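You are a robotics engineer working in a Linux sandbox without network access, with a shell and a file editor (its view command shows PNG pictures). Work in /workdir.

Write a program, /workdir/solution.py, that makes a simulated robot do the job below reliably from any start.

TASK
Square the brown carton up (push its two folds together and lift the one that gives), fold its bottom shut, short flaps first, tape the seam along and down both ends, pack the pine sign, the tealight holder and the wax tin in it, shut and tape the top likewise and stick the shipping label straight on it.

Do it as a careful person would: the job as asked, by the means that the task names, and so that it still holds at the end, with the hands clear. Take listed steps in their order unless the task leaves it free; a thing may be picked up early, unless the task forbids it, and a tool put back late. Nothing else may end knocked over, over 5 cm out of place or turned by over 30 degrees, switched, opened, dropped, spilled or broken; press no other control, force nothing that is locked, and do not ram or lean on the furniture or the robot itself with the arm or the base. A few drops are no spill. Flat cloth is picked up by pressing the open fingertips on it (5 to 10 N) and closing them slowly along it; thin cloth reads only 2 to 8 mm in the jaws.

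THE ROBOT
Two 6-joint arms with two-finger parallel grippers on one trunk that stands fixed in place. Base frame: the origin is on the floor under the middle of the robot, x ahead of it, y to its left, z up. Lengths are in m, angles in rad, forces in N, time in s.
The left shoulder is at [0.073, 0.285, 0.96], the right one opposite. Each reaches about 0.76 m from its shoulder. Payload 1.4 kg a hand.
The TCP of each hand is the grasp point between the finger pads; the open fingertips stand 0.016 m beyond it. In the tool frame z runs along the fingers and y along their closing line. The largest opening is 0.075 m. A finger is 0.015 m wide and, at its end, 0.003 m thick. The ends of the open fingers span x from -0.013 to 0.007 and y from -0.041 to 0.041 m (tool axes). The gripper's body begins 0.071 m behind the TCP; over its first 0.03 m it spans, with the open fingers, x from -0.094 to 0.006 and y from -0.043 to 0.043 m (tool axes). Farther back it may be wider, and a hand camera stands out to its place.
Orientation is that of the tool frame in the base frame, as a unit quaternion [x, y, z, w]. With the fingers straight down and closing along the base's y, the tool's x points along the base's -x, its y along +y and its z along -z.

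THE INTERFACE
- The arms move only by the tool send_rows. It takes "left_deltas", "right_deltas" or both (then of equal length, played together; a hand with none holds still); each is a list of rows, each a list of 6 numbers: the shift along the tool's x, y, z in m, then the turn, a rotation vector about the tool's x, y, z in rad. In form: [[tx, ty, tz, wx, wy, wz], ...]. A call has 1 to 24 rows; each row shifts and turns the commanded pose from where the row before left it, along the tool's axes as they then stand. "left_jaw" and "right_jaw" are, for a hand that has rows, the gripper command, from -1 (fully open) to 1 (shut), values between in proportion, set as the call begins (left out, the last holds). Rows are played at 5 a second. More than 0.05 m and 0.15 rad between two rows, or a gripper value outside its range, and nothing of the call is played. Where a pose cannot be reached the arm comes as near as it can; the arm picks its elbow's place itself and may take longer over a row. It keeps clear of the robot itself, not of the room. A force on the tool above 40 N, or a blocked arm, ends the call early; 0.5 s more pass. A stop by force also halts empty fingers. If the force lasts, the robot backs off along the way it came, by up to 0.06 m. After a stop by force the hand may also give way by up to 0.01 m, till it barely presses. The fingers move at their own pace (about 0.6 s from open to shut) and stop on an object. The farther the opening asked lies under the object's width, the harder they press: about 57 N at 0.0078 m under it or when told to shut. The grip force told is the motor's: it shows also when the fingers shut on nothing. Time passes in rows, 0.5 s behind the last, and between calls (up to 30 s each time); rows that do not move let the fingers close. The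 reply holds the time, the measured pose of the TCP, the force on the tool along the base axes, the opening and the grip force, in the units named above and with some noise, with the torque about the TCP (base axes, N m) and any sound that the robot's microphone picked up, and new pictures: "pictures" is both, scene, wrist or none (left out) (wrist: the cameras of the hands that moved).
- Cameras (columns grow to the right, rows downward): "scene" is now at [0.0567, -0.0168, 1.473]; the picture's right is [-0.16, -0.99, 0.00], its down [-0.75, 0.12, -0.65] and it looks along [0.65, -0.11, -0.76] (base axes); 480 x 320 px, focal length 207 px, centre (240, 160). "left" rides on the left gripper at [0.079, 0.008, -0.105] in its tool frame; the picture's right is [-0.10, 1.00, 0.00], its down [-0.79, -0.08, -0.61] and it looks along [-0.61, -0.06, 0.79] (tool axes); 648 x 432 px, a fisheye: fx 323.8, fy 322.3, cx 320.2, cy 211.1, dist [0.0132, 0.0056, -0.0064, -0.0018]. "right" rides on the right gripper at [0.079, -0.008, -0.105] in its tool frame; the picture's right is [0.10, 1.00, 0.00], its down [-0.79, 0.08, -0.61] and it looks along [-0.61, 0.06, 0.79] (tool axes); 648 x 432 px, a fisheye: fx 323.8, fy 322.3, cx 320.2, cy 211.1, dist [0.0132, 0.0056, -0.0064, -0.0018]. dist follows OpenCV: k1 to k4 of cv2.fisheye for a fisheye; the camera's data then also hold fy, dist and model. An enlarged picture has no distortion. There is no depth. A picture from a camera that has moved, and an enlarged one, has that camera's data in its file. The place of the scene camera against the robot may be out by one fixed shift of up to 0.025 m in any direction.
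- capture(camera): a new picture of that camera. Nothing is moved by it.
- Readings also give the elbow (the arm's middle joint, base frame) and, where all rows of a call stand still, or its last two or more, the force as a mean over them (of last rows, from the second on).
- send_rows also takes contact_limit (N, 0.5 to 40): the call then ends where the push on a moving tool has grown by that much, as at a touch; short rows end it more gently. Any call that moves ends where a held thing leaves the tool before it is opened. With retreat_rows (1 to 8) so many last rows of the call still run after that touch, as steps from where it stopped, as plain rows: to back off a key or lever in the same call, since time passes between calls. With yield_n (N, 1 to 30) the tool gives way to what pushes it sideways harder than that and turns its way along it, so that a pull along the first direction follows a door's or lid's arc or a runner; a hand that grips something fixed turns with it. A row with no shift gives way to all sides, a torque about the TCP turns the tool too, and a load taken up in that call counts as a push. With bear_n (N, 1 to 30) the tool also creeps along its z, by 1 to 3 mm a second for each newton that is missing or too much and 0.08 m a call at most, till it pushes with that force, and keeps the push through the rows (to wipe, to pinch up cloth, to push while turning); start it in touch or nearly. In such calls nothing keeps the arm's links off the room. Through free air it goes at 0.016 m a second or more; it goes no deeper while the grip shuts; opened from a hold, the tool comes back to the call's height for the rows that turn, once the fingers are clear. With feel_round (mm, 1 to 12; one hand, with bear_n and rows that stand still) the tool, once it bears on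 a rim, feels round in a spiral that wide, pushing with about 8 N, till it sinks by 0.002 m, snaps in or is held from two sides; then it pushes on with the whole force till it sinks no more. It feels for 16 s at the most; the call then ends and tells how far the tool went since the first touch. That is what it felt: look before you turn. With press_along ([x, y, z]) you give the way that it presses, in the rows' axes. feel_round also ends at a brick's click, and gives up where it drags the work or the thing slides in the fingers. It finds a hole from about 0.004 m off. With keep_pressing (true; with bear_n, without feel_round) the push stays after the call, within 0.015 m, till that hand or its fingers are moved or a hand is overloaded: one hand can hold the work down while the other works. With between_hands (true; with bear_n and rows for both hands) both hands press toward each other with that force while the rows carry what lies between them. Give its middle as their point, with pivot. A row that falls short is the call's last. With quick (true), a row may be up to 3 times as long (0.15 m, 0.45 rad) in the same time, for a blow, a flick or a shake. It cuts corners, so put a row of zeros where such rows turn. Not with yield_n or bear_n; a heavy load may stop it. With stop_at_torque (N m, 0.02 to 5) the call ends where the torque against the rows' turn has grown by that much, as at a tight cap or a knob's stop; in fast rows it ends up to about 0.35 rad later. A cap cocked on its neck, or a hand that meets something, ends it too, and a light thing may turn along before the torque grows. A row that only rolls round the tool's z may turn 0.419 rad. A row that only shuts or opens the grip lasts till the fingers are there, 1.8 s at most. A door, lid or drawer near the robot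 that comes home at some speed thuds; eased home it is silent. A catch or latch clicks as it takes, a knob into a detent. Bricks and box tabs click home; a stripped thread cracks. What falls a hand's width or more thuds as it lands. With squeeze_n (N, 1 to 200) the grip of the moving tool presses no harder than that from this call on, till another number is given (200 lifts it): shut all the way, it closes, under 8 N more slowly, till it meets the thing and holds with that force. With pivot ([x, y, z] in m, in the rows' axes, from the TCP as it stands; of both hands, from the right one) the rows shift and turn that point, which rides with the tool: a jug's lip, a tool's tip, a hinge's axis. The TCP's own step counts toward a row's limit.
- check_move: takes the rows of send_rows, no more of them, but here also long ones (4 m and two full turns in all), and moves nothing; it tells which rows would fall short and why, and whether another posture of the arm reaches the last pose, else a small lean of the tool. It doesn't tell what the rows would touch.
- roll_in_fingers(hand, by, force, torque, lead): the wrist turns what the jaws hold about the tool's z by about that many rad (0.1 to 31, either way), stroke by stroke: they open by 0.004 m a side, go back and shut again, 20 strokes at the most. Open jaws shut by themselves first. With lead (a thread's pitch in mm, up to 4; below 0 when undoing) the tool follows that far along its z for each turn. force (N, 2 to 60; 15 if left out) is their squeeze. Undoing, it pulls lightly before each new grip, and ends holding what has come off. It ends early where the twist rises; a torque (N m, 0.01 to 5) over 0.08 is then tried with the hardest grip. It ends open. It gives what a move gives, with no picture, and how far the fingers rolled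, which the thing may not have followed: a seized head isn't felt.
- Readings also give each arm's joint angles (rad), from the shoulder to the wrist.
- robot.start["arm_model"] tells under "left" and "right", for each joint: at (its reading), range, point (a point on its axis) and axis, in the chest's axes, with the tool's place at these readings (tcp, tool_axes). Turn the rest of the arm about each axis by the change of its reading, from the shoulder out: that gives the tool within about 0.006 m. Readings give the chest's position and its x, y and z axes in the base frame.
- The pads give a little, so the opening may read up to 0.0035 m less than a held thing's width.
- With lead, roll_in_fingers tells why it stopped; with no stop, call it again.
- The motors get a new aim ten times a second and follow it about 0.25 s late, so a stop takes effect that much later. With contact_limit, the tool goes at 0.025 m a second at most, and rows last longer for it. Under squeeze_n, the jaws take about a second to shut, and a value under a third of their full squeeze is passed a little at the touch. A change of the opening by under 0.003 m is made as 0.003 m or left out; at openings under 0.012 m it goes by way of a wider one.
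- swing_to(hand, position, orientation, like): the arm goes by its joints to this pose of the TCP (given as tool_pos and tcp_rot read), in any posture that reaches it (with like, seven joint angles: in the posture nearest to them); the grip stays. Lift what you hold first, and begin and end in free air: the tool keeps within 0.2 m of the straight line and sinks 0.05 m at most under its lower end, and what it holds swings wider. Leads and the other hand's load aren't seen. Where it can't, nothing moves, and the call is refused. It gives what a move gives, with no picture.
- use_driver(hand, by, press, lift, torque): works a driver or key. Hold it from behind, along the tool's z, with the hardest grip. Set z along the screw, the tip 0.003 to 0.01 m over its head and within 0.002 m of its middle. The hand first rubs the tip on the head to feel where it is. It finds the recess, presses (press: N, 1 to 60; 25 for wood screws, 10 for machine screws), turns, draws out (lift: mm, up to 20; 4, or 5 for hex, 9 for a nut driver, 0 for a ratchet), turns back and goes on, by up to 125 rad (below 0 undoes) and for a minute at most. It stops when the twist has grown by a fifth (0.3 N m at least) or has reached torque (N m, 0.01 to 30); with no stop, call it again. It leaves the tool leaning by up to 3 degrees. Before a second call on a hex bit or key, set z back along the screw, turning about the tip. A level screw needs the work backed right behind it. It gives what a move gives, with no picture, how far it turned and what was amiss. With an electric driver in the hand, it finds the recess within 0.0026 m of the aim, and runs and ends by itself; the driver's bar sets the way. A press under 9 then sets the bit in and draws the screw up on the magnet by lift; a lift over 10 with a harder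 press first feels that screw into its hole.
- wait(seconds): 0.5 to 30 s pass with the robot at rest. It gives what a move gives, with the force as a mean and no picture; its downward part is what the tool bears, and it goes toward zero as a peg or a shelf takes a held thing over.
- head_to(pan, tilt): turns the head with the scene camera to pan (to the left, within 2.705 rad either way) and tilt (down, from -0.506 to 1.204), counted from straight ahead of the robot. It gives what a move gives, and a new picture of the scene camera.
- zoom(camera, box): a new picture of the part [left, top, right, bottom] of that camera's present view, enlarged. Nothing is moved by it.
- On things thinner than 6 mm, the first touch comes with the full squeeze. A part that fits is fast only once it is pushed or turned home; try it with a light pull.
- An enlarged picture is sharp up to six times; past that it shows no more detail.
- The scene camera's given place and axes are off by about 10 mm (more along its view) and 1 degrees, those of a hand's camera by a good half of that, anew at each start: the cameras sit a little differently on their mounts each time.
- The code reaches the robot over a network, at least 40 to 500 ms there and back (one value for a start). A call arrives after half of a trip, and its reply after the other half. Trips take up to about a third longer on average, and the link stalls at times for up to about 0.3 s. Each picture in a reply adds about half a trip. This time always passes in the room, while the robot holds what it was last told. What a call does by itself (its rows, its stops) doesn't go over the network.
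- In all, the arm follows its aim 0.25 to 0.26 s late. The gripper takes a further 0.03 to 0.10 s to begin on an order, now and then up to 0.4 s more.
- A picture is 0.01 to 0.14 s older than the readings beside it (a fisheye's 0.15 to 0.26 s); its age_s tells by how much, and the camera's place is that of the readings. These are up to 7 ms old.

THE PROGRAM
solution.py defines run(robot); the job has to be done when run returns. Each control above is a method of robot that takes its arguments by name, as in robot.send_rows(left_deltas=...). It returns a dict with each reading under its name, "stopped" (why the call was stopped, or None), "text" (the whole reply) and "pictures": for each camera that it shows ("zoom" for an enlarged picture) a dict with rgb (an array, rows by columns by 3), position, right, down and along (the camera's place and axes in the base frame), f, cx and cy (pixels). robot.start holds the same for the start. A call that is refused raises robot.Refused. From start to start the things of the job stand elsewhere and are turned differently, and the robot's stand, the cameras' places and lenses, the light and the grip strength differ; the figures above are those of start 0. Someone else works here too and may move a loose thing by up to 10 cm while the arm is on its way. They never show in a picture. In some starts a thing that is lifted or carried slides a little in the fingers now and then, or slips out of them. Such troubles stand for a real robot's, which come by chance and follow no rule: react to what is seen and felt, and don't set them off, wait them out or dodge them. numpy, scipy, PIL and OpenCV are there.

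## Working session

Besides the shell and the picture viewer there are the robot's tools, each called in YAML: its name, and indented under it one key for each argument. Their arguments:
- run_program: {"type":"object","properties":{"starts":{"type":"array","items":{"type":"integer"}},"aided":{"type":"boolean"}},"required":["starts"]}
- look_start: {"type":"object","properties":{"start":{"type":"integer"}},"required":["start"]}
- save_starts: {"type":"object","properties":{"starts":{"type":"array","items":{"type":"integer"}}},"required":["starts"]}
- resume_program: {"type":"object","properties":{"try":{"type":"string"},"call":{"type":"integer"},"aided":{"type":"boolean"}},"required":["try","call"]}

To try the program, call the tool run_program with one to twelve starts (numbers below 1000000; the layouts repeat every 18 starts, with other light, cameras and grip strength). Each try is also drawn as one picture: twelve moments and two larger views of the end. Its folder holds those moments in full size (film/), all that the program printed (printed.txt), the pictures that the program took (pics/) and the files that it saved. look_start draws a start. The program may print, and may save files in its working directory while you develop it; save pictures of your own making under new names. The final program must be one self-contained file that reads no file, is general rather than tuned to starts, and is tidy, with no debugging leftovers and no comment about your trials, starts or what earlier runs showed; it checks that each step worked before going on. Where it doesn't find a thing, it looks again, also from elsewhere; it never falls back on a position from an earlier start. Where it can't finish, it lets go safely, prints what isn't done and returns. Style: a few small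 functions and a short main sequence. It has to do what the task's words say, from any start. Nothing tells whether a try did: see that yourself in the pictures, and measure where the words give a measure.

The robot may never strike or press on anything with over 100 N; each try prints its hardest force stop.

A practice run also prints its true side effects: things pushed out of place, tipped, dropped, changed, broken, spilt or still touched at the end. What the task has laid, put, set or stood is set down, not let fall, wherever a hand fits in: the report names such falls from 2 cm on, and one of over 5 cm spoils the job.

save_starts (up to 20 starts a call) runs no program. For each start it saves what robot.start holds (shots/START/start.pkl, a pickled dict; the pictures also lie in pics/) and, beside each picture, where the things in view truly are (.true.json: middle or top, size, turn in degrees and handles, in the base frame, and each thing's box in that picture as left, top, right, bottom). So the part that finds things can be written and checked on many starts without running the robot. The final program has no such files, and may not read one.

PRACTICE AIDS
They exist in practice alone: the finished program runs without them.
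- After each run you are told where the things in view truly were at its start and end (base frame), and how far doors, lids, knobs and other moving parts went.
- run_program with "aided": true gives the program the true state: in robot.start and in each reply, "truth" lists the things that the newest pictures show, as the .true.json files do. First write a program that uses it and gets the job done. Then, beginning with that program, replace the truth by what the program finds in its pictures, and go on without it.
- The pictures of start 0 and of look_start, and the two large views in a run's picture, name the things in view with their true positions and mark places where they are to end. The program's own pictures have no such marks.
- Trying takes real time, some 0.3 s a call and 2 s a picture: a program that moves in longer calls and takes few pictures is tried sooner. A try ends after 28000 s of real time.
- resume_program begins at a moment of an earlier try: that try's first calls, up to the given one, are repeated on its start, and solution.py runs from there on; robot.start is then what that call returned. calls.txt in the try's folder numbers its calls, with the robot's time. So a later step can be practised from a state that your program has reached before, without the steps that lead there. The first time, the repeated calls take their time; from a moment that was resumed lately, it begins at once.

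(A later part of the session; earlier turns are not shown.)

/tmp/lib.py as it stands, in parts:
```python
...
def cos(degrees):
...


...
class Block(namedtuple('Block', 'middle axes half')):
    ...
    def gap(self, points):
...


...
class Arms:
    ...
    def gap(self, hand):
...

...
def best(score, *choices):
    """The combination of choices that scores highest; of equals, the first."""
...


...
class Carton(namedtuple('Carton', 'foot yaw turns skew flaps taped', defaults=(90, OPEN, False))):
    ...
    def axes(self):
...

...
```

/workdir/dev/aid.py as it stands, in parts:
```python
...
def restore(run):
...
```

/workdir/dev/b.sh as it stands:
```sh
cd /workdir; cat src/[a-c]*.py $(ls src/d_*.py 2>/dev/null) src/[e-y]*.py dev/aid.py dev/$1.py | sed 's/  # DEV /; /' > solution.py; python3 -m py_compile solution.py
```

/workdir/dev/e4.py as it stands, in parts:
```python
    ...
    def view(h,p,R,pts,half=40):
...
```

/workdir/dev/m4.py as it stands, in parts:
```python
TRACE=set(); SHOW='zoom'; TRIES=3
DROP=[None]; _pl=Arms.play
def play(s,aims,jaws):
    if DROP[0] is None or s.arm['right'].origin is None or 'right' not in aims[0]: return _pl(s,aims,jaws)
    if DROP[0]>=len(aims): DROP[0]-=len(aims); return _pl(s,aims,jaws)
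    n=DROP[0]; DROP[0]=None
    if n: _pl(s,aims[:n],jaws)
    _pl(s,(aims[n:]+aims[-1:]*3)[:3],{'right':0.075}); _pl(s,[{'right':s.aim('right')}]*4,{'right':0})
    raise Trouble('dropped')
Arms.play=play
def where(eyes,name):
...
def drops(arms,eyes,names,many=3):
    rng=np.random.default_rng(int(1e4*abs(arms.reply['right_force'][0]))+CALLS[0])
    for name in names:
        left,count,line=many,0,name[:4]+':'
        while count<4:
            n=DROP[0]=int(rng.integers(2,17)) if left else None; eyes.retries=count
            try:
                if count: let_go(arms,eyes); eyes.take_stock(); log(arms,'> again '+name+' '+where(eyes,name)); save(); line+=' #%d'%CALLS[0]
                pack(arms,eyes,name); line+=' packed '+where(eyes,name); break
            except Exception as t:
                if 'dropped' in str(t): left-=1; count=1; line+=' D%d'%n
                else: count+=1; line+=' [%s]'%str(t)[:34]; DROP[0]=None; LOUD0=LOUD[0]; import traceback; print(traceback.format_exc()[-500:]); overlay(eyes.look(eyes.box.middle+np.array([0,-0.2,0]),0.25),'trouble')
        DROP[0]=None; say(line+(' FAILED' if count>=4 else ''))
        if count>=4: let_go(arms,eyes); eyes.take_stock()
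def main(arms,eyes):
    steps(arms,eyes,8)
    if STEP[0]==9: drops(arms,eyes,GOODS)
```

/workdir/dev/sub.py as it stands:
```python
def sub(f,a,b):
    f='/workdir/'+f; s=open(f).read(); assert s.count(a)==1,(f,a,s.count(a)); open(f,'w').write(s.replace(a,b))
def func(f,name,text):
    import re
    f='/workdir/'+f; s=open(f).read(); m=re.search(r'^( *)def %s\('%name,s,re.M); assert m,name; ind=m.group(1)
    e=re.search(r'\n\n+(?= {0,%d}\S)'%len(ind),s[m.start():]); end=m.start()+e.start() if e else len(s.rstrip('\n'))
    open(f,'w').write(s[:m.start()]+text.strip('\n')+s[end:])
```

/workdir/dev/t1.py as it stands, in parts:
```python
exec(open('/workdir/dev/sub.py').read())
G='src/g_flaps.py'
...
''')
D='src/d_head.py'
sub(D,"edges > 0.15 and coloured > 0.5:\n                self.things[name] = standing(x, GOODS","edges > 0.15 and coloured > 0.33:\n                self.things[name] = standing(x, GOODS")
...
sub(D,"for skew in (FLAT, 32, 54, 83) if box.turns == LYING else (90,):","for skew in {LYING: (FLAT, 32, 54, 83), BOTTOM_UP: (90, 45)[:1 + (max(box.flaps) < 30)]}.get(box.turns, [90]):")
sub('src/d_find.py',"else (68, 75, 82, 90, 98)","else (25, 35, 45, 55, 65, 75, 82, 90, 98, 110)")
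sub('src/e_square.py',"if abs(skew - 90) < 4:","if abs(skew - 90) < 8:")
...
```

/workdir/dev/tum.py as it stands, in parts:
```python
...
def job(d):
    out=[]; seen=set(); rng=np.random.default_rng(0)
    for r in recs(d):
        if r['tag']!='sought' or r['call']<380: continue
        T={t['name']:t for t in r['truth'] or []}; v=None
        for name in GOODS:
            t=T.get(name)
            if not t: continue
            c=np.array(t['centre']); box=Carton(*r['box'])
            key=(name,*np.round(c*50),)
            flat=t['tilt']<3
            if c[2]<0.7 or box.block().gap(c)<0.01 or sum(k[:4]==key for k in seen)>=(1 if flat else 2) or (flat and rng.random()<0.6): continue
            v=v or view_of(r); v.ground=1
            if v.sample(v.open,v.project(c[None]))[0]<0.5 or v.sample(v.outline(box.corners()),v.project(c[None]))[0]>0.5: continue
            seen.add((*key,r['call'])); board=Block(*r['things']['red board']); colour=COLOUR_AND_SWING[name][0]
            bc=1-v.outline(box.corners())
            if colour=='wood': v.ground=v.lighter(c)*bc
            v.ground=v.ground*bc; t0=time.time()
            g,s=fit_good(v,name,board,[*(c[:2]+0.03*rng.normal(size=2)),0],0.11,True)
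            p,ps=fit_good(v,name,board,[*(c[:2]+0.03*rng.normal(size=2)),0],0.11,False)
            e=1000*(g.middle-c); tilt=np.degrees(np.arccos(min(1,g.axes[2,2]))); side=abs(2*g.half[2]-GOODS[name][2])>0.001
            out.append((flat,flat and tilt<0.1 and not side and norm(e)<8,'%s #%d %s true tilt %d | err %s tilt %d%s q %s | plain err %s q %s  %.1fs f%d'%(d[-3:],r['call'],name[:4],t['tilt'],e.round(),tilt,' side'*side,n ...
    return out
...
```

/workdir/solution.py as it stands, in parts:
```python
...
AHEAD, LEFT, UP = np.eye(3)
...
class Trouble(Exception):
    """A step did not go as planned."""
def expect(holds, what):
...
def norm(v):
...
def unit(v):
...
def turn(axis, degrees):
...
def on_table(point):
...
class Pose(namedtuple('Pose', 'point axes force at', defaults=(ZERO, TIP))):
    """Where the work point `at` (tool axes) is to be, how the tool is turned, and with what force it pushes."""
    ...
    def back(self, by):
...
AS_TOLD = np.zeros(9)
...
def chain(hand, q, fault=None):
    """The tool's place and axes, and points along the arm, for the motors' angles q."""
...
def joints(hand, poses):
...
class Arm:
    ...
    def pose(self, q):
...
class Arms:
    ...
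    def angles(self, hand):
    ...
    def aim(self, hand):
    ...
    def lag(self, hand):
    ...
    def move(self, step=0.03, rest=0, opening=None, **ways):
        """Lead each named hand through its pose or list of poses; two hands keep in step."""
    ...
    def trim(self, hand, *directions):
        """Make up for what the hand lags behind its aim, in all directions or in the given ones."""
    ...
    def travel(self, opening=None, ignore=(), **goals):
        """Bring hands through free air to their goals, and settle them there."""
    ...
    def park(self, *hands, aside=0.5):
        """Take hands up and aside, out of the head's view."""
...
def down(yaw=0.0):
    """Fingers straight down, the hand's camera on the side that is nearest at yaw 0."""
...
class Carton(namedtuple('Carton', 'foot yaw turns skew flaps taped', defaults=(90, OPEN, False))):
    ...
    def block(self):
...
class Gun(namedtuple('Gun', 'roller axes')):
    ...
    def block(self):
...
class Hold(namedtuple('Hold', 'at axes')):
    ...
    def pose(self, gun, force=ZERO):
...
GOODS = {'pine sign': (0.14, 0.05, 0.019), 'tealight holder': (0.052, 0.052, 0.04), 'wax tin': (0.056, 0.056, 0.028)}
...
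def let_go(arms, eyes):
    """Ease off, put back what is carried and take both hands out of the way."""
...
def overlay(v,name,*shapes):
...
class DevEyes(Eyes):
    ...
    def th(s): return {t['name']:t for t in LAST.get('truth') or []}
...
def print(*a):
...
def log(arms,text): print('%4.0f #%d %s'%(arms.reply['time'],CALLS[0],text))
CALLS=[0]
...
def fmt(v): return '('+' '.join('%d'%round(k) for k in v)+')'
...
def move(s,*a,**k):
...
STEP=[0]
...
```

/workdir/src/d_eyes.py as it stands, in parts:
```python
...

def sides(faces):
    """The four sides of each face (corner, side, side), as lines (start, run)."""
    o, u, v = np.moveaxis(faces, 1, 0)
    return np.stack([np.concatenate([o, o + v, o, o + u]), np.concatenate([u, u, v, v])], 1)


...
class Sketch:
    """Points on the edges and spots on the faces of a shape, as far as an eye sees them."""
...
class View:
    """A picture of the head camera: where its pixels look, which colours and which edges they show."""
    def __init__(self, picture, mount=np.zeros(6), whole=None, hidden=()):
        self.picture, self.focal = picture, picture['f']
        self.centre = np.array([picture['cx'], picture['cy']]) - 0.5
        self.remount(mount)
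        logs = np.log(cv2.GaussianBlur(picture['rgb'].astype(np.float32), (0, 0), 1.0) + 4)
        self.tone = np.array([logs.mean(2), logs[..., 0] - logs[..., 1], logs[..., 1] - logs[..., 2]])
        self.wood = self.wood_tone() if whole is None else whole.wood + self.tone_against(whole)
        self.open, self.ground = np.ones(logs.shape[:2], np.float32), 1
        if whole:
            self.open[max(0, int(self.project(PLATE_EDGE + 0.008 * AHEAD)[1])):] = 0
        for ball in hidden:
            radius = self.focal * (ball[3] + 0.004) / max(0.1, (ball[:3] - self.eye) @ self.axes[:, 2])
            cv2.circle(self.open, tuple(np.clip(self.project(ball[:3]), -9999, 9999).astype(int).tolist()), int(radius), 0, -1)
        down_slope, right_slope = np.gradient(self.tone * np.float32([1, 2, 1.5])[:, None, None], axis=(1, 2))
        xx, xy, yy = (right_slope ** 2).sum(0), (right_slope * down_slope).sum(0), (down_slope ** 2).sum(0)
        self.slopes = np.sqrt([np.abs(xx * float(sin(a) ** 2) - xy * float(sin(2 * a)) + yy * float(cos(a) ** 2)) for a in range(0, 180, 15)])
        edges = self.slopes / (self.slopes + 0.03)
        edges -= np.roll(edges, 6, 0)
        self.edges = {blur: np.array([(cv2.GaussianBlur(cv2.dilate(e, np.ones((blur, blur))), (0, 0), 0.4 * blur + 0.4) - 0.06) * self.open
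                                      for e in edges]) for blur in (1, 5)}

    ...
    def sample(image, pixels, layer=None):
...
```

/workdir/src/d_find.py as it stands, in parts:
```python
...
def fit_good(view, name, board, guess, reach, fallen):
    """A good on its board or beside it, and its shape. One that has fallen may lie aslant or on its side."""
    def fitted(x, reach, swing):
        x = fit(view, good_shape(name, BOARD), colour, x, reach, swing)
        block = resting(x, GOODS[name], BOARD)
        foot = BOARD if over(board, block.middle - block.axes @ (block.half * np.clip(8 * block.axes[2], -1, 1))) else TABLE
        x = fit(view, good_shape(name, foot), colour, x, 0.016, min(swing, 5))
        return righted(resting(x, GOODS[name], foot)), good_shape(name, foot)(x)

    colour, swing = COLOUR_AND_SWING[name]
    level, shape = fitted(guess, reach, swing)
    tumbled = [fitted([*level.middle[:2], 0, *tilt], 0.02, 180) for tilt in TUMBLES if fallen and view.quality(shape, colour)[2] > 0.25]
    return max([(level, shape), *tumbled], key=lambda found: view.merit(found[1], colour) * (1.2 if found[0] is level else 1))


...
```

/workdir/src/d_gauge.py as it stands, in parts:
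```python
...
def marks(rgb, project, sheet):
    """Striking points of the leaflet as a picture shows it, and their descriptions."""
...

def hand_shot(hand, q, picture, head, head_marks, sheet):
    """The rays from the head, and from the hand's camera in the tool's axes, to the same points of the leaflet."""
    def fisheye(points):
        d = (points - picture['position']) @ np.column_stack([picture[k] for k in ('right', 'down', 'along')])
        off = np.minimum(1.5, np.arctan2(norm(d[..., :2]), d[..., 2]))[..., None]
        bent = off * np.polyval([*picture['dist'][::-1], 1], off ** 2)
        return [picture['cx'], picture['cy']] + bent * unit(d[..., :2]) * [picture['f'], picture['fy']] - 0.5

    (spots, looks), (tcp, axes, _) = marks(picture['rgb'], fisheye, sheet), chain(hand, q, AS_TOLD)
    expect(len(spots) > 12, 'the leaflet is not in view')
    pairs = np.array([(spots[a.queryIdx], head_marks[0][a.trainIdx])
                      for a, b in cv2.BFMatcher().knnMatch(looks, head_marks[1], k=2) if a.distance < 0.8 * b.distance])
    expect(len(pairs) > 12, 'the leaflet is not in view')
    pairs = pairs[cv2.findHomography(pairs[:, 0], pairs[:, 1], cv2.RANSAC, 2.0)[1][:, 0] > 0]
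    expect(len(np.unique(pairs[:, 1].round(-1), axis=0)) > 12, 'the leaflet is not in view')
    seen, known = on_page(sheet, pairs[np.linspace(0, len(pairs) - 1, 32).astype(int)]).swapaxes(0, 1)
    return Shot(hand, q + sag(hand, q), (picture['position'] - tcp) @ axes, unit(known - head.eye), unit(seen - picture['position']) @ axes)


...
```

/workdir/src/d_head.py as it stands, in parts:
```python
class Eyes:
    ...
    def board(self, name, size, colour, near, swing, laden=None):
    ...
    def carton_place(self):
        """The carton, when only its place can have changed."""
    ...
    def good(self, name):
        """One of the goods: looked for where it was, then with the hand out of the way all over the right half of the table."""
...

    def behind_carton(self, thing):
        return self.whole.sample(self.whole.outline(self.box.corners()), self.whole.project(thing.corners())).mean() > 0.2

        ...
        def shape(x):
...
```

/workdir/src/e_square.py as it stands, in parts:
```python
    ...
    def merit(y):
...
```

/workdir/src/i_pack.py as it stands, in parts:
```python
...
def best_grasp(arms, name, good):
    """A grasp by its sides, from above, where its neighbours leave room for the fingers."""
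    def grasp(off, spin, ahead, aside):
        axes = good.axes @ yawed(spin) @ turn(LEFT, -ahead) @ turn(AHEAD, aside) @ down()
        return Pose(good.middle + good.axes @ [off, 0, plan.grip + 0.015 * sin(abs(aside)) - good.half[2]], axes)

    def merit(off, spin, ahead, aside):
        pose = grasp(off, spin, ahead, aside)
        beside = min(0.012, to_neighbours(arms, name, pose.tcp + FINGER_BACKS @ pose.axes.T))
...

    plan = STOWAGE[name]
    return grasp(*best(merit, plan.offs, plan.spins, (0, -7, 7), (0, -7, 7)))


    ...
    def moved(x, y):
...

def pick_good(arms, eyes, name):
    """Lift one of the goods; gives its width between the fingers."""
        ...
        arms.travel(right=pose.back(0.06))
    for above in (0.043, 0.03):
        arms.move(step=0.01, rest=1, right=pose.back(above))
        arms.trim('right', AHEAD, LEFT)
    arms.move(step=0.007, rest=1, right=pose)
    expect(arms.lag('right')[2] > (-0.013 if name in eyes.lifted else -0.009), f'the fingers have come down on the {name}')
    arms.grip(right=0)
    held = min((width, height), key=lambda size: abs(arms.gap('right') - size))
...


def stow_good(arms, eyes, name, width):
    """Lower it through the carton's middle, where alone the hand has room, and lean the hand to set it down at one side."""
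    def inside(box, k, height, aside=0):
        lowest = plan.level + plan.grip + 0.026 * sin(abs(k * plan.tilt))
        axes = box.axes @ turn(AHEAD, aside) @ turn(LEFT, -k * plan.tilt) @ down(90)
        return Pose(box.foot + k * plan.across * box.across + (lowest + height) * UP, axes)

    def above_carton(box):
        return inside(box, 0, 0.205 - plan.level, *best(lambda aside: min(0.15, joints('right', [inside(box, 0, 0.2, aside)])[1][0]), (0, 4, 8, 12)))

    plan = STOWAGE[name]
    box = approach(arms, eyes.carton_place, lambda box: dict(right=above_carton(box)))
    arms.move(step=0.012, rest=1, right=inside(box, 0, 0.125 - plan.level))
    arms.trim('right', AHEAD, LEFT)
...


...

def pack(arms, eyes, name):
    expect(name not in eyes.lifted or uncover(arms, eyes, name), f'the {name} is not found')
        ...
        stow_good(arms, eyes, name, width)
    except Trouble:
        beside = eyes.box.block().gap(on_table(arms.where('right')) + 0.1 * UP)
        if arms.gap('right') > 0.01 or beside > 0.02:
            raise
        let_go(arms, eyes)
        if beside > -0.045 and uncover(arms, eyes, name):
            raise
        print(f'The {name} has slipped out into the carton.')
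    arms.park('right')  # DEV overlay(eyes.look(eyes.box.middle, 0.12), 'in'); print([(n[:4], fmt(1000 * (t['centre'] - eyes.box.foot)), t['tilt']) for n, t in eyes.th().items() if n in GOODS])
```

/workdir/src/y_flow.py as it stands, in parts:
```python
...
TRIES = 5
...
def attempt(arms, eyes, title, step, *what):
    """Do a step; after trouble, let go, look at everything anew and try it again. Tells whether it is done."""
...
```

```bash
cd /workdir; sed -i "s/' side'\*side/' side'*int(side)/" dev/tum.py; time OMP_NUM_THREADS=1 python3 dev/tum.py 247_start | cut -c1-170
```

```text
flat 93 right 87
378 #600 teal true tilt 21 | err [-2. -7. -0.] tilt 20 q [1.   0.37 0.85] | plain err [ 3. -6. -8.] q [1.   0.14 0.77]  1.1s f839
378 #602 teal true tilt 21 | err [-1. -7.  1.] tilt 20 q [1.   0.33 0.83] | plain err [ 4. -7. -8.] q [1.   0.14 0.76]  1.2s f536
380 #473 pine true tilt 10 | err [  7.  -4. -13.] tilt 0 q [1.   0.4  0.67] | plain err [  7.  -5. -13.] q [1.   0.4  0.66]  1.1s f810
380 #474 pine true tilt 10 | err [  8.  -5. -13.] tilt 0 q [1.   0.39 0.68] | plain err [  8.  -5. -13.] q [1.   0.39 0.67]  1.1s f819
380 #710 wax  true tilt 180 | err [-8. 10. 15.] tilt 41 q [1.   0.22 0.8 ] | plain err [1. 4. 0.] q [1.   0.19 0.73]  1.8s f810
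380 #712 wax  true tilt 180 | err [-11.   9.  18.] tilt 45 side q [1.  0.2 0.7] | plain err [0. 5. 0.] q [1.   0.19 0.67]  1.8s f521
382 #585 teal true tilt 180 | err [-0. -7.  1.] tilt 0 q [1.   0.33 0.65] | plain err [ 0. -8.  0.] q [1.   0.25 0.64]  1.1s f807
382 #586 teal true tilt 180 | err [-1. -7.  1.] tilt 1 q [1.   0.34 0.65] | plain err [ 0. -8.  0.] q [1.   0.25 0.64]  1.2s f756
382 #611 teal true tilt 180 | err [ 0. -8.  0.] tilt 0 q [1.   0.38 0.58] | plain err [ 0. -8.  0.] q [1.   0.27 0.58]  1.1s f807
382 #612 teal true tilt 180 | err [ 0. -8.  0.] tilt 0 q [1.   0.38 0.57] | plain err [ 0. -8.  0.] q [1.   0.27 0.57]  1.1s f747
382 #637 teal true tilt 180 | err [-1. -8.  1.] tilt 0 q [1.   0.41 0.51] | plain err [-0. -8.  0.] q [1.   0.27 0.52]  1.1s f807
382 #638 teal true tilt 180 | err [-0. -8.  0.] tilt 0 q [1.   0.42 0.51] | plain err [-0. -8.  0.] q [1.   0.28 0.51]  1.3s f747
382 #685 wax  true tilt 23 | err [-0. -7.  4.] tilt 20 q [1.   0.35 0.74] | plain err [  1. -14.  -9.] q [1.   0.19 0.7 ]  2.5s f807
382 #686 wax  true tilt 23 | err [ 1. -9.  1.] tilt 20 q [1.   0.37 0.77] | plain err [  1. -14.  -9.] q [1.   0.19 0.7 ]  2.5s f738
385 #440 pine true tilt 15 | err [  8.  -9. -14.] tilt 0 q [1.   0.28 0.8 ] | plain err [  8. -10. -14.] q [1.   0.28 0.8 ]  1.0s f830
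385 #441 pine true tilt 15 | err [  9.  -9. -14.] tilt 0 q [1.   0.28 0.79] | plain err [  9.  -9. -14.] q [1.   0.29 0.79]  1.0s f788
385 #536 wax  true tilt 180 | err [-4. -3.  0.] tilt 0 q [1.   0.34 0.95] | plain err [-4. -3.  0.] q [1.   0.35 0.95]  1.9s f837
385 #538 wax  true tilt 180 | err [-4. -3.  0.] tilt 0 q [1.   0.31 0.91] | plain err [-4. -3.  0.] q [1.   0.31 0.91]  1.9s f537
387 #524 pine true tilt 12 | err [1. 6. 3.] tilt 24 q [1.   0.29 0.72] | plain err [ 13.  -4. -15.] q [1.   0.26 0.71]  1.0s f818
387 #525 pine true tilt 12 | err [ 13.  -4. -15.] tilt 0 q [1.   0.26 0.71] | plain err [ 11.  -4. -15.] q [1.   0.23 0.73]  1.0s f818
388 #389 pine true tilt 13 | err [ 10.  -6. -16.] tilt 0 q [1.   0.31 0.81] | plain err [ 10.  -6. -16.] q [1.   0.31 0.81]  1.0s f782
388 #390 pine true tilt 13 | err [ 10.  -6. -16.] tilt 0 q [1.   0.32 0.81] | plain err [ 10.  -6. -16.] q [1.   0.32 0.81]  1.0s f763
388 #549 teal true tilt 90 | err [1. 4. 1.] tilt 1 side q [1.   0.32 0.66] | plain err [ 3. -2. -6.] q [1.   0.11 0.6 ]  0.8s f782
388 #551 teal true tilt 90 | err [1. 4. 1.] tilt 2 side q [1.   0.27 0.65] | plain err [ 4. -2. -6.] q [1.   0.1  0.61]  0.8s f502
388 #592 teal true tilt 90 | err [3. 3. 0.] tilt 0 side q [1.   0.33 0.53] | plain err [ 7. -1. -6.] q [1.   0.17 0.49]  0.8s f782
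388 #593 teal true tilt 90 | err [3. 3. 0.] tilt 0 side q [1.   0.35 0.53] | plain err [ 7. -1. -6.] q [1.   0.17 0.49]  0.9s f801
389 #495 pine true tilt 13 | err [ 4. -2. -1.] tilt 12 q [1.   0.24 0.77] | plain err [  4.  -4. -17.] q [1.   0.16 0.71]  1.0s f794
389 #497 pine true tilt 13 | err [ 5. -2. -1.] tilt 12 q [1.   0.22 0.77] | plain err [  6.  -2. -17.] q [1.   0.16 0.71]  1.0s f508
389 #703 teal true tilt 18 | err [ 2. -1.  1.] tilt 20 q [0.85 0.31 1.  ] | plain err [ 8. -5. -7.] q [0.87 0.09 0.98]  0.8s f794
389 #705 teal true tilt 18 | err [ 3. -2.  0.] tilt 16 q [1.   0.27 0.99] | plain err [ 9. -5. -7.] q [1.   0.14 0.96]  0.8s f508
391 #561 pine true tilt 12 | err [ 4.  3. -0.] tilt 17 q [1.   0.37 0.84] | plain err [ 13.  -1. -12.] q [1.   0.31 0.74]  1.0s f877
391 #562 pine true tilt 12 | err [12. -1. -5.] tilt 11 q [1.   0.37 0.91] | plain err [ 10.  -1. -12.] q [1.   0.32 0.85]  1.1s f827
391 #651 teal true tilt 90 | err [4. 4. 0.] tilt 0 side q [1.   0.35 0.58] | plain err [-27.  28.  -6.] q [1.   0.06 0.55]  0.8s f869
391 #652 teal true tilt 90 | err [4. 3. 0.] tilt 0 side q [1.   0.37 0.59] | plain err [ 9. -9. -6.] q [1.   0.09 0.45]  0.8s f817
391 #677 pine true tilt 10 | err [  9.  -1. -10.] tilt 0 q [1.   0.29 0.74] | plain err [  9.  -0. -10.] q [1.   0.29 0.73]  1.1s f877
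391 #677 teal true tilt 136 | err [-4.  2.  1.] tilt 44 q [1.   0.17 0.84] | plain err [  5.  -9. -12.] q [1.   0.   0.81]  0.8s f877
391 #679 pine true tilt 10 | err [ 13.  -2. -10.] tilt 0 q [1.   0.28 0.89] | plain err [ 13.  -2. -10.] q [1.   0.28 0.89]  1.1s f559
391 #679 teal true tilt 136 | err [3. 3. 1.] tilt 43 side q [1.   0.26 1.  ] | plain err [  7. -10. -12.] q [ 1.   -0.03  0.82]  0.8s f559
391 #830 teal true tilt 90 | err [-29. -15.  -6.] tilt 0 q [1.   0.12 0.21] | plain err [10. -5. -6.] q [1.   0.04 0.52]  0.1s f877
391 #830 wax  true tilt 87 | err [5. 1. 1.] tilt 1 side q [1.   0.29 0.6 ] | plain err [ 20. -10. -14.] q [1.   0.1  0.58]  2.0s f877
391 #832 teal true tilt 90 | err [5. 4. 1.] tilt 1 side q [1.   0.2  0.57] | plain err [12. -6. -6.] q [1.   0.06 0.47]  0.8s f559
391 #832 wax  true tilt 87 | err [5. 1. 1.] tilt 2 side q [1.   0.2  0.61] | plain err [ 20. -12. -14.] q [1.   0.11 0.58]  1.6s f559
392 #516 teal true tilt 90 | err [-4. -6.  8.] tilt 26 q [0.96 0.14 0.36] | plain err [11. -6. -6.] q [0.92 0.01 0.4 ]  0.8s f778
392 #518 teal true tilt 90 | err [-5. -4. 10.] tilt 30 q [1.   0.16 0.35] | plain err [15. -0. -6.] q [1.   0.05 0.28]  0.9s f498
392 #582 teal true tilt 180 | err [3. 3. 0.] tilt 0 q [1.   0.32 0.45] | plain err [3. 3. 0.] q [1.   0.22 0.45]  1.1s f778
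392 #583 teal true tilt 180 | err [3. 4. 1.] tilt 1 q [1.   0.31 0.45] | plain err [3. 3. 0.] q [1.   0.21 0.44]  1.1s f772
392 #607 teal true tilt 180 | err [3. 3. 0.] tilt 0 q [1.  0.3 0.5] | plain err [3. 3. 0.] q [1.   0.21 0.49]  1.1s f778
392 #608 teal true tilt 180 | err [3. 4. 1.] tilt 1 q [1.   0.31 0.5 ] | plain err [3. 3. 0.] q [1.   0.21 0.49]  1.0s f772
392 #768 wax  true tilt 180 | err [-0.  6.  0.] tilt 0 q [0.45 0.34 0.94] | plain err [-1.  6.  0.] q [0.44 0.33 0.93]  2.3s f778
392 #770 wax  true tilt 180 | err [0. 5. 0.] tilt 0 q [1.   0.28 0.9 ] | plain err [0. 5. 0.] q [1.   0.28 0.9 ]  2.2s f498
395 #729 wax  true tilt 180 | err [-1.  8.  0.] tilt 0 q [1.   0.38 0.95] | plain err [-0.  8.  0.] q [1.   0.38 0.95]  1.9s f804
395 #731 wax  true tilt 180 | err [-1.  7.  0.] tilt 0 q [1.   0.35 0.91] | plain err [-1.  7.  0.] q [1.   0.35 0.91]  2.5s f514
395 #756 wax  true tilt 180 | err [3. 6. 0.] tilt 0 q [1.   0.35 0.93] | plain err [3. 6. 0.] q [1.   0.35 0.93]  2.8s f804
395 #757 wax  true tilt 180 | err [-0.  5.  0.] tilt 0 q [1.   0.32 0.92] | plain err [2. 5. 0.] q [1.   0.32 0.93]  2.6s f791
395 #796 wax  true tilt 87 | err [1. 8. 2.] tilt 4 side q [1.   0.28 0.94] | plain err [  5.   1. -14.] q [1.   0.1  0.75]  2.4s f804
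395 #798 wax  true tilt 87 | err [2. 8. 2.] tilt 4 side q [1.   0.27 0.85] | plain err [  3.   5. -14.] q [1.   0.13 0.68]  2.4s f515
380 #662 wax  true tilt 0 | err [-2.  7.  3.] tilt 5 q [1.   0.37 0.71] | plain err [4. 2. 0.] q [1.   0.3  0.71]  1.8s f840
382 #403 wax  true tilt 0 | err [-2. -9.  0.] tilt 0 q [1.   0.33 0.79] | plain err [ 1. -9.  0.] q [1.   0.31 0.82]  3.0s f796
388 #389 wax  true tilt 0 | err [-48.  79.   0.] tilt 0 q [1.   0.06 0.  ] | plain err [1. 3. 0.] q [1.   0.15 0.34]  0.1s f782
388 #687 wax  true tilt 0 | err [-67. -30.  -3.] tilt 0 q [ 1.   -0.03  0.  ] | plain err [-50.  30.  -3.] q [1.   0.02 0.  ]  0.1s f500
389 #410 wax  true tilt 0 | err [-5.  4. 14.] tilt 22 q [1.   0.24 0.49] | plain err [ 4. -1.  0.] q [1.   0.19 0.44]  2.0s f743
395 #466 pine true tilt 0 | err [-25.   1.  20.] tilt 20 side q [1.   0.18 0.79] | plain err [ -1. -10.   0.] q [1.   0.15 0.56]  1.0s f514
real	1m44.964s
user	2m56.161s
sys	0m26.764s
```

```bash
cd /workdir; cat > /tmp/e2.py <<'EOF'
exec(open('/workdir/dev/sub.py').read())
sub('src/d_find.py','''    return max([(level, shape), *tumbled], key=lambda found: view.merit(found[1], colour) * (1.2 if found[0] is level else 1))
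''','''    in_board = board.gap(Sketch(shape, view.eye).spots).min() < -0.002
    return max([(level, shape), *tumbled], key=lambda found: view.merit(found[1], colour) * (1 if found[0] is not level else 0.8 if in_board else 1.5))
''')
EOF
python3 /tmp/e2.py; python3 - <<'EOF'
exec(open('/workdir/dev/sub.py').read())
sub('src/d_find.py','''    in_board = board.gap(Sketch(shape, view.eye).spots).min() < -0.002
''','''    in_board = board.gap(level.middle + level.half * list(itertools.product(np.linspace(-0.9, 0.9, 7), (-0.7, 0.7), [-0.5])) @ level.axes.T).min() < 0
''')
EOF
time OMP_NUM_THREADS=1 python3 dev/tum.py 247_start | cut -c1-150 | grep "pine\|flat\|tilt 0 |\|380 #71\|392 #51"
```

```text
flat 93 right 89
380 #473 pine true tilt 10 | err [-1.  3.  3.] tilt 2 q [1.   0.37 0.62] | plain err [  7.  -5. -13.] q [1.   0.4  0.66]  1.3s f810
380 #474 pine true tilt 10 | err [ 2.  2. -1.] tilt 23 q [1.   0.33 0.66] | plain err [  8.  -5. -13.] q [1.   0.39 0.67]  1.4s f819
380 #710 wax  true tilt 180 | err [-0.  5.  0.] tilt 0 q [1.   0.18 0.72] | plain err [1. 4. 0.] q [1.   0.19 0.73]  2.5s f810
380 #712 wax  true tilt 180 | err [-0.  6.  0.] tilt 0 q [1.   0.16 0.64] | plain err [0. 5. 0.] q [1.   0.19 0.67]  2.5s f521
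385 #440 pine true tilt 15 | err [-2. -1.  1.] tilt 11 q [1.   0.29 0.81] | plain err [  8. -10. -14.] q [1.   0.28 0.8 ]  1.4s f830
385 #441 pine true tilt 15 | err [-2. -2.  1.] tilt 11 q [1.   0.29 0.81] | plain err [  9.  -9. -14.] q [1.   0.29 0.79]  1.4s f788
387 #524 pine true tilt 12 | err [ 10.  -2. -15.] tilt 0 q [1.   0.23 0.72] | plain err [ 13.  -4. -15.] q [1.   0.26 0.71]  1.4s f818
387 #525 pine true tilt 12 | err [ 13.  -4. -15.] tilt 0 q [1.   0.26 0.71] | plain err [ 11.  -4. -15.] q [1.   0.23 0.73]  1.4s f818
388 #389 pine true tilt 13 | err [ 10.  -6. -16.] tilt 0 q [1.   0.31 0.81] | plain err [ 10.  -6. -16.] q [1.   0.31 0.81]  1.5s f782
388 #390 pine true tilt 13 | err [ 10.  -6. -16.] tilt 0 q [1.   0.32 0.81] | plain err [ 10.  -6. -16.] q [1.   0.32 0.81]  1.5s f763
389 #495 pine true tilt 13 | err [ 4. -2. -1.] tilt 12 q [1.   0.24 0.77] | plain err [  4.  -4. -17.] q [1.   0.16 0.71]  1.4s f794
389 #497 pine true tilt 13 | err [ 5. -2. -1.] tilt 12 q [1.   0.22 0.77] | plain err [  6.  -2. -17.] q [1.   0.16 0.71]  1.4s f508
391 #561 pine true tilt 12 | err [ 4.  3. -0.] tilt 17 q [1.   0.37 0.84] | plain err [ 13.  -1. -12.] q [1.   0.31 0.74]  1.3s f877
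391 #562 pine true tilt 12 | err [12. -1. -5.] tilt 11 q [1.   0.37 0.91] | plain err [ 10.  -1. -12.] q [1.   0.32 0.85]  1.5s f827
391 #677 pine true tilt 10 | err [ 7. -0. -2.] tilt 17 q [1.   0.32 0.77] | plain err [  9.  -0. -10.] q [1.   0.29 0.73]  1.4s f877
391 #679 pine true tilt 10 | err [5. 2. 0.] tilt 12 q [1.  0.3 0.9] | plain err [ 13.  -2. -10.] q [1.   0.28 0.89]  1.3s f559
392 #516 teal true tilt 90 | err [-4. -6.  8.] tilt 26 q [0.96 0.14 0.36] | plain err [11. -6. -6.] q [0.92 0.01 0.4 ]  1.1s f778
392 #518 teal true tilt 90 | err [-5. -4. 10.] tilt 30 q [1.   0.16 0.35] | plain err [15. -0. -6.] q [1.   0.05 0.28]  1.1s f498
382 #403 wax  true tilt 0 | err [-2. -9.  0.] tilt 0 q [1.   0.33 0.79] | plain err [ 1. -9.  0.] q [1.   0.31 0.82]  2.7s f796
388 #389 wax  true tilt 0 | err [-48.  79.   0.] tilt 0 q [1.   0.06 0.  ] | plain err [1. 3. 0.] q [1.   0.15 0.34]  0.2s f782
388 #687 wax  true tilt 0 | err [-67. -30.  -3.] tilt 0 q [ 1.   -0.03  0.  ] | plain err [-50.  30.  -3.] q [1.   0.02 0.  ]  0.1s f500
395 #466 pine true tilt 0 | err [-25.   1.  20.] tilt 20 side q [1.   0.18 0.79] | plain err [ -1. -10.   0.] q [1.   0.15 0.56]  1.5s f514
real	2m14.054s
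user	3m44.431s
sys	0m31.763s
```

```bash
cd /workdir; python3 - <<'EOF'
exec(open('/workdir/dev/sub.py').read())
sub('src/i_pack.py','''    return grasp(*best(merit, plan.offs, plan.spins, (0, -7, 7), (0, -7, 7)))
''','''    spins = [spin for spin in plan.spins if good.half[0] == good.half[1] or spin % 90 == 0]
    return grasp(*best(merit, plan.offs, spins, (0, -7, 7, -20, 20)[:5 if good.axes[2, 2] < cos(10) else 3], (0, -7, 7)))
''')
EOF
grep -n "#6[7-9][0-9]" runs/247_start393/log.txt | cut -c1-150 | head -12; python3 dev/oo.py 247 3 1 393:678-696 380:710 395:466 392:516
```

```text
201:1309 #675 BOX 3 (0.329 0.018) y-2 a90[  4  -4 -30 -25] ?
202:1309 #677 > again wax tin (99 -223 14) tilt 0
203:1309 #678 > pick_good
213:1328 #687 > let_go
214:     #688 REACH left [0.22  0.5   1.029] [ 0.9  0.1  1.4  1.6 -0.1  0. ] [-0.04]
215:1339 #697 > again wax tin (98 -223 14) tilt 0
216:1339 #698 > pick_good
226:wax : D16 #629 [the fingers have come down on the ] #677 [the fingers have come down on the ] #697 [the fingers have come down on the ] FAILED
12
```

View /workdir/pics/a.png

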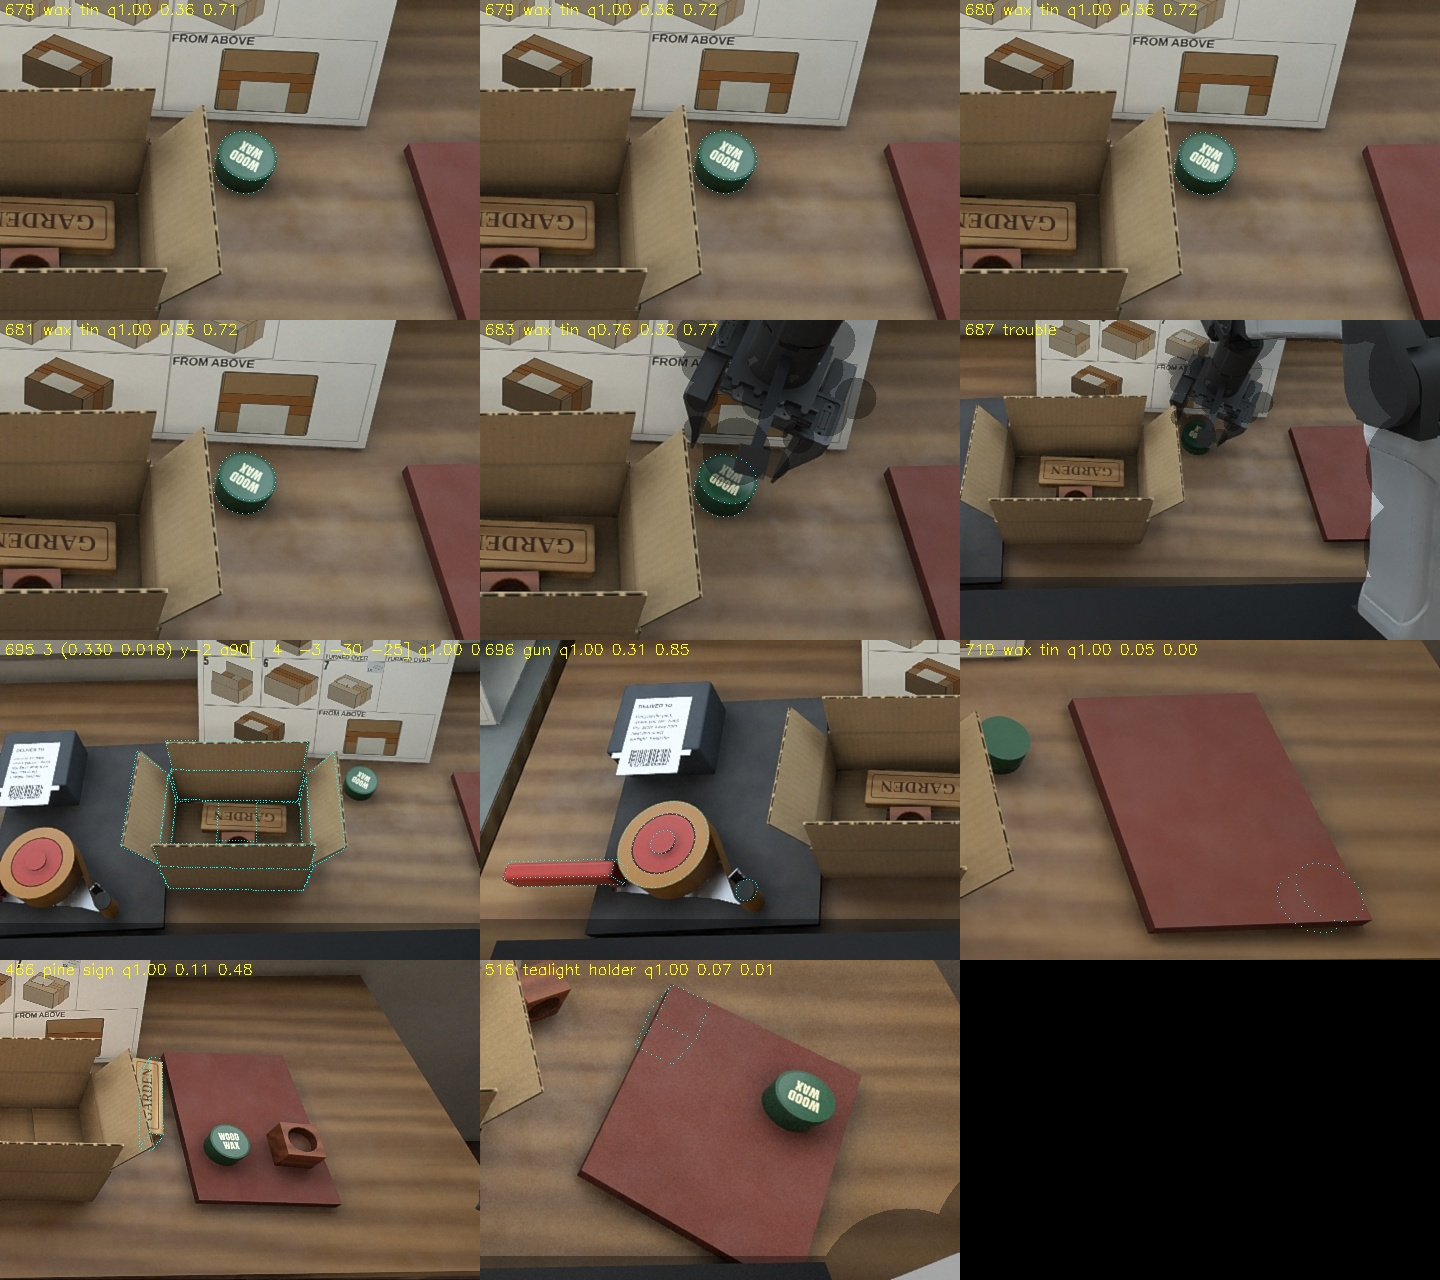

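```bash
cd /workdir; cat > /tmp/e3.py <<'EOF'
exec(open('/workdir/dev/sub.py').read())
s=open('/workdir/src/d_gauge.py').read()
a=s.index("    def fisheye(points):"); b=s.index("    (spots, looks), (tcp, axes, _) = marks(")
s=s[:a]+s[b:]
s=s.replace("marks(picture['rgb'], fisheye, sheet)","marks(picture['rgb'], functools.partial(fisheye, picture), sheet)")
s=s.replace("def hand_shot(",'''def fisheye(picture, points):
    """The pixels at which a hand's camera shows points."""
    d = (points - picture['position']) @ np.column_stack([picture[k] for k in ('right', 'down', 'along')])
    off = np.minimum(1.5, np.arctan2(norm(d[..., :2]), d[..., 2]))[..., None]
    bent = off * np.polyval([*picture['dist'][::-1], 1], off ** 2)
    return [picture['cx'], picture['cy']] + bent * unit(d[..., :2]) * [picture['f'], picture['fy']] - 0.5


def hand_shot(''')
open('/workdir/src/d_gauge.py','w').write(s)
sub('src/d_eyes.py','''        logs = np.log(cv2.GaussianBlur(picture['rgb'].astype(np.float32), (0, 0), 1.0) + 4)
        self.tone = np.array([logs.mean(2), logs[..., 0] - logs[..., 1], logs[..., 1] - logs[..., 2]])
''','''        self.tone = tone_of(picture)
''')
sub('src/d_eyes.py',"np.ones(logs.shape[:2], np.float32), 1","np.ones_like(self.tone[0]), 1")
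sub('src/d_eyes.py','''def sides(faces):''','''def tone_of(picture):
    """How light, how red and how yellow each pixel is."""
    logs = np.log(cv2.GaussianBlur(picture['rgb'].astype(np.float32), (0, 0), 1.0) + 4)
    return np.array([logs.mean(2), logs[..., 0] - logs[..., 1], logs[..., 1] - logs[..., 2]])


def sides(faces):''')
sub('src/d_head.py','''    def behind_carton(self, thing):''','''    def in_carton(self, name):
        """Whether the right hand's camera, from over the open carton, shows a good on its floor."""
        picture, q = self.robot.capture(camera='right')['pictures']['right'], self.arms.angles('right')
        (tcp, axes, _), (told_tcp, told_axes, _) = chain('right', q), chain('right', q, AS_TOLD)
        floor = self.box.foot + np.stack(np.broadcast_arrays(np.arange(-0.066, 0.067, 0.002)[:, None], np.arange(-0.096, 0.097, 0.002), 0.02), -1) @ self.box.axes.T
        pixels = fisheye(picture, told_tcp + (floor - tcp) @ axes @ told_axes.T)
        light, red = (cv2.medianBlur(View.sample(tone, pixels), 5) for tone in tone_of(picture)[:2])  # DEV pickle.dump((picture, pixels, self.th(), self.box.foot), open('in_%d.pkl' % CALLS[0], 'wb'))
        light, red = light - np.median(light), red - np.median(red)
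        return {'pine sign': light > 0.3, 'tealight holder': red > 0.12, 'wax tin': red < -0.35}[name].mean() > 0.03

    def behind_carton(self, thing):''')
sub('src/i_pack.py','''    for above in (0.043, 0.03):
        arms.move(step=0.01, rest=1, right=pose.back(above))
        arms.trim('right', AHEAD, LEFT)
    arms.move(step=0.007, rest=1, right=pose)
    expect(arms.lag('right')[2] > (-0.013 if name in eyes.lifted else -0.009), f'the fingers have come down on the {name}')
''','''    expect(straddle(arms, pose) or name in eyes.lifted, f'the fingers have come down on the {name}')
''')
sub('src/i_pack.py','''def pick_good(arms, eyes, name):''','''def straddle(arms, pose):
    """Lower the open fingers round a thing; if one lands on it, try a little to either side. Tells whether they get down."""
    for aside in (0, 0.008, -0.008, 0):
        at = pose.moved(aside * pose.axes[:, 1])
        for above in (0.043, 0.03):
            arms.move(step=0.01, rest=1, right=at.back(above))
            arms.trim('right', AHEAD, LEFT)
        arms.move(step=0.007, rest=1, right=at)  # DEV log(arms, 'straddle %s %s' % (aside, fmt(1000 * arms.lag('right'))))
        if arms.lag('right')[2] > -0.009:
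            return True
    return False


def pick_good(arms, eyes, name):''')
s=open('/workdir/src/i_pack.py').read()
a=s.index("def stow_good("); b=s.index("    arms.move(step=0.012, rest=1, right=inside(box, 0, 0.125 - plan.level))")
s=s[:a]+'''def over_carton(box, height):
    """Fingers down over the carton's middle, leaning no more than the arm needs."""
    def leaning(aside):
        return Pose(box.foot + height * UP, box.axes @ turn(AHEAD, aside) @ down(90))

    return leaning(*best(lambda aside: min(0.15, joints('right', [leaning(aside).moved(0.008 * UP)])[1][0]), (0, 4, 8, 12)))


'''+s[a:]
s=s.replace('''    def inside(box, k, height, aside=0):''','''    def inside(box, k, height):''').replace("box.axes @ turn(AHEAD, aside) @ turn(LEFT, -k * plan.tilt) @ down(90)","box.axes @ turn(LEFT, -k * plan.tilt) @ down(90)")
s=s.replace('''    def above_carton(box):
        return inside(box, 0, 0.205 - plan.level, *best(lambda aside: min(0.15, joints('right', [inside(box, 0, 0.2, aside)])[1][0]), (0, 4, 8, 12)))

''','').replace("above_carton(box)","over_carton(box, 0.205 + plan.grip)")
a=s.index("    except Trouble:\n        beside = eyes"); b=s.index("        print(f'The {name} has slipped")
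s=s[:a]+'''    except Trouble:
        if arms.gap('right') > 0.01 or eyes.box.block().gap(on_table(arms.where('right')) + 0.1 * UP) > 0.02:
            raise
        let_go(arms, eyes)
        if not lies_inside(arms, eyes, name):
            raise
'''+s[b:]
s=s.replace('''def pack(arms, eyes, name):''','''def lies_inside(arms, eyes, name):
    """Look down into the carton with the right hand's camera."""
    arms.travel(opening=0, right=over_carton(eyes.carton_place(), 0.21).moved(-0.025 * eyes.box.along))
    arms.move(rest=2, right=arms.aim('right'))
    return eyes.in_carton(name)


def pack(arms, eyes, name):''')
s=s.replace("    arms.park('right')  # DEV overlay(","    arms.park('right')  # DEV print('inside', name, lies_inside(arms, eyes, name)); arms.park('right'); overlay(")
open('/workdir/src/i_pack.py','w').write(s)
EOF
python3 /tmp/e3.py; sed -n '/^def over_carton/,$p' src/i_pack.py
cat > dev/m4.py.new <<'EOF'
EOF
rm dev/m4.py.new
python3 - <<'EOF'
exec(open('/workdir/dev/sub.py').read())
sub('dev/m4.py',"if STEP[0]==9: drops(arms,eyes,GOODS)","if STEP[0]==9: print('inside none',lies_inside(arms,eyes,'pine sign')); arms.park(); drops(arms,eyes,GOODS,2)")
sub('dev/m4.py',"rng.integers(2,17)","rng.integers(3,21)")
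sub('dev/m4.py',"    raise Trouble('dropped')","    DROPPED[0]=1; raise Trouble('dropped')")
sub('dev/m4.py',"DROP=[None];","DROP=[None]; DROPPED=[0];")
sub('dev/m4.py',"pack(arms,eyes,name); line+=' packed '","DROPPED[0]=0; pack(arms,eyes,name); line+=(' FELL IN ' if DROPPED[0] else ' packed ')")
EOF
grep -n "FELL" dev/m4.py | cut -c1-200; sh dev/b.sh m4; python3 -c "
import ast;ast.parse(open('/workdir/solution.py').read())"
```

```text
def over_carton(box, height):
    """Fingers down over the carton's middle, leaning no more than the arm needs."""
    def leaning(aside):
        return Pose(box.foot + height * UP, box.axes @ turn(AHEAD, aside) @ down(90))

    return leaning(*best(lambda aside: min(0.15, joints('right', [leaning(aside).moved(0.008 * UP)])[1][0]), (0, 4, 8, 12)))


def stow_good(arms, eyes, name, width):
    """Lower it through the carton's middle, where alone the hand has room, and lean the hand to set it down at one side."""
    def inside(box, k, height):
        lowest = plan.level + plan.grip + 0.026 * sin(abs(k * plan.tilt))
        axes = box.axes @ turn(LEFT, -k * plan.tilt) @ down(90)
        return Pose(box.foot + k * plan.across * box.across + (lowest + height) * UP, axes)

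    plan = STOWAGE[name]
    box = approach(arms, eyes.carton_place, lambda box: dict(right=over_carton(box, 0.205 + plan.grip)))
    arms.move(step=0.012, rest=1, right=inside(box, 0, 0.125 - plan.level))
    arms.trim('right', AHEAD, LEFT)
    arms.move(step=0.01, rest=1, right=[inside(box, 0.2, 0.07 - plan.level), inside(box, 1, 0.012)])
    arms.trim('right')
    arms.move(step=0.005, rest=2, right=inside(box, 1, -0.004))  # DEV log(arms, 'set %s' % fmt(1000 * arms.lag('right')))
    expect(arms.lag('right')[2] > (-0.04 if eyes.retries else -0.025) and abs(arms.gap('right') - width) < 0.007, f'the {name} does not get to the bottom')
    arms.arm['right'].take()
    arms.grip(right=width + 0.009)
    arms.move(step=0.012, right=[inside(box, 1, 0).back(0.035), inside(box, 0.2, 0.09 - plan.level), inside(box, 0, 0.125 - plan.level), over_carton(box, 0.205 + plan.grip)])


def open_up(arms, eyes):
    """Bring the carton near the goods and splay its short flaps, to make room for the hand."""
    ease_short_flaps(arms, eyes, packing_place(arms, eyes), (-70, -25))
    arms.park()


def uncover(arms, eyes, name):
    """Whether a good lies on the table. The carton is drawn aside if it may hide the good or keep the hand from it."""
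    with contextlib.suppress(Trouble):
        good = eyes.good(name)
        if arms.things['carton'].gap(good.middle) > 0.05 and not eyes.behind_carton(good):
            return True
    tow(arms, eyes, packing_place(arms, eyes) + 0.11 * LEFT, 0, 'left')
    arms.park('left')
    with contextlib.suppress(Trouble):
        return eyes.good(name) is not None


def lies_inside(arms, eyes, name):
    """Look down into the carton with the right hand's camera."""
    arms.travel(opening=0, right=over_carton(eyes.carton_place(), 0.21).moved(-0.025 * eyes.box.along))
    arms.move(rest=2, right=arms.aim('right'))
    return eyes.in_carton(name)


def pack(arms, eyes, name):
    expect(name not in eyes.lifted or uncover(arms, eyes, name), f'the {name} is not found')
    width, place = pick_good(arms, eyes, name), packing_place(arms, eyes)
    if eyes.box.foot[1] > place[1] + 0.05:
        arms.travel(right=Pose(arms.things['red board'].middle + 0.11 * UP, arms.aim('right').axes))
        tow(arms, eyes, place, 0, 'left')
        arms.park('left')
    try:
        stow_good(arms, eyes, name, width)
    except Trouble:
        if arms.gap('right') > 0.01 or eyes.box.block().gap(on_table(arms.where('right')) + 0.1 * UP) > 0.02:
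            raise
        let_go(arms, eyes)
        if not lies_inside(arms, eyes, name):
            raise
        print(f'The {name} has slipped out into the carton.')
    arms.park('right')  # DEV print('inside', name, lies_inside(arms, eyes, name)); arms.park('right'); overlay(eyes.look(eyes.box.middle, 0.12), 'in'); print([(n[:4], fmt(1000 * (t['centre'] - eyes.box.foot)), t['tilt']) for n, t in eyes.th().items() if n in GOODS])
22:                DROPPED[0]=0; pack(arms,eyes,name); line+=(' FELL IN ' if DROPPED[0] else ' packed ')+where(eyes,name); break
```

```bash
cd /workdir; cat > dev/m3.py <<'EOF'
LOUD=[1]; TRIES=3
def main(arms,eyes):
    restore('247_start395')
    print(attempt(arms,eyes,'tin',pack,'wax tin'))
EOF
sh dev/b.sh m3
```

```text
(no output)
```

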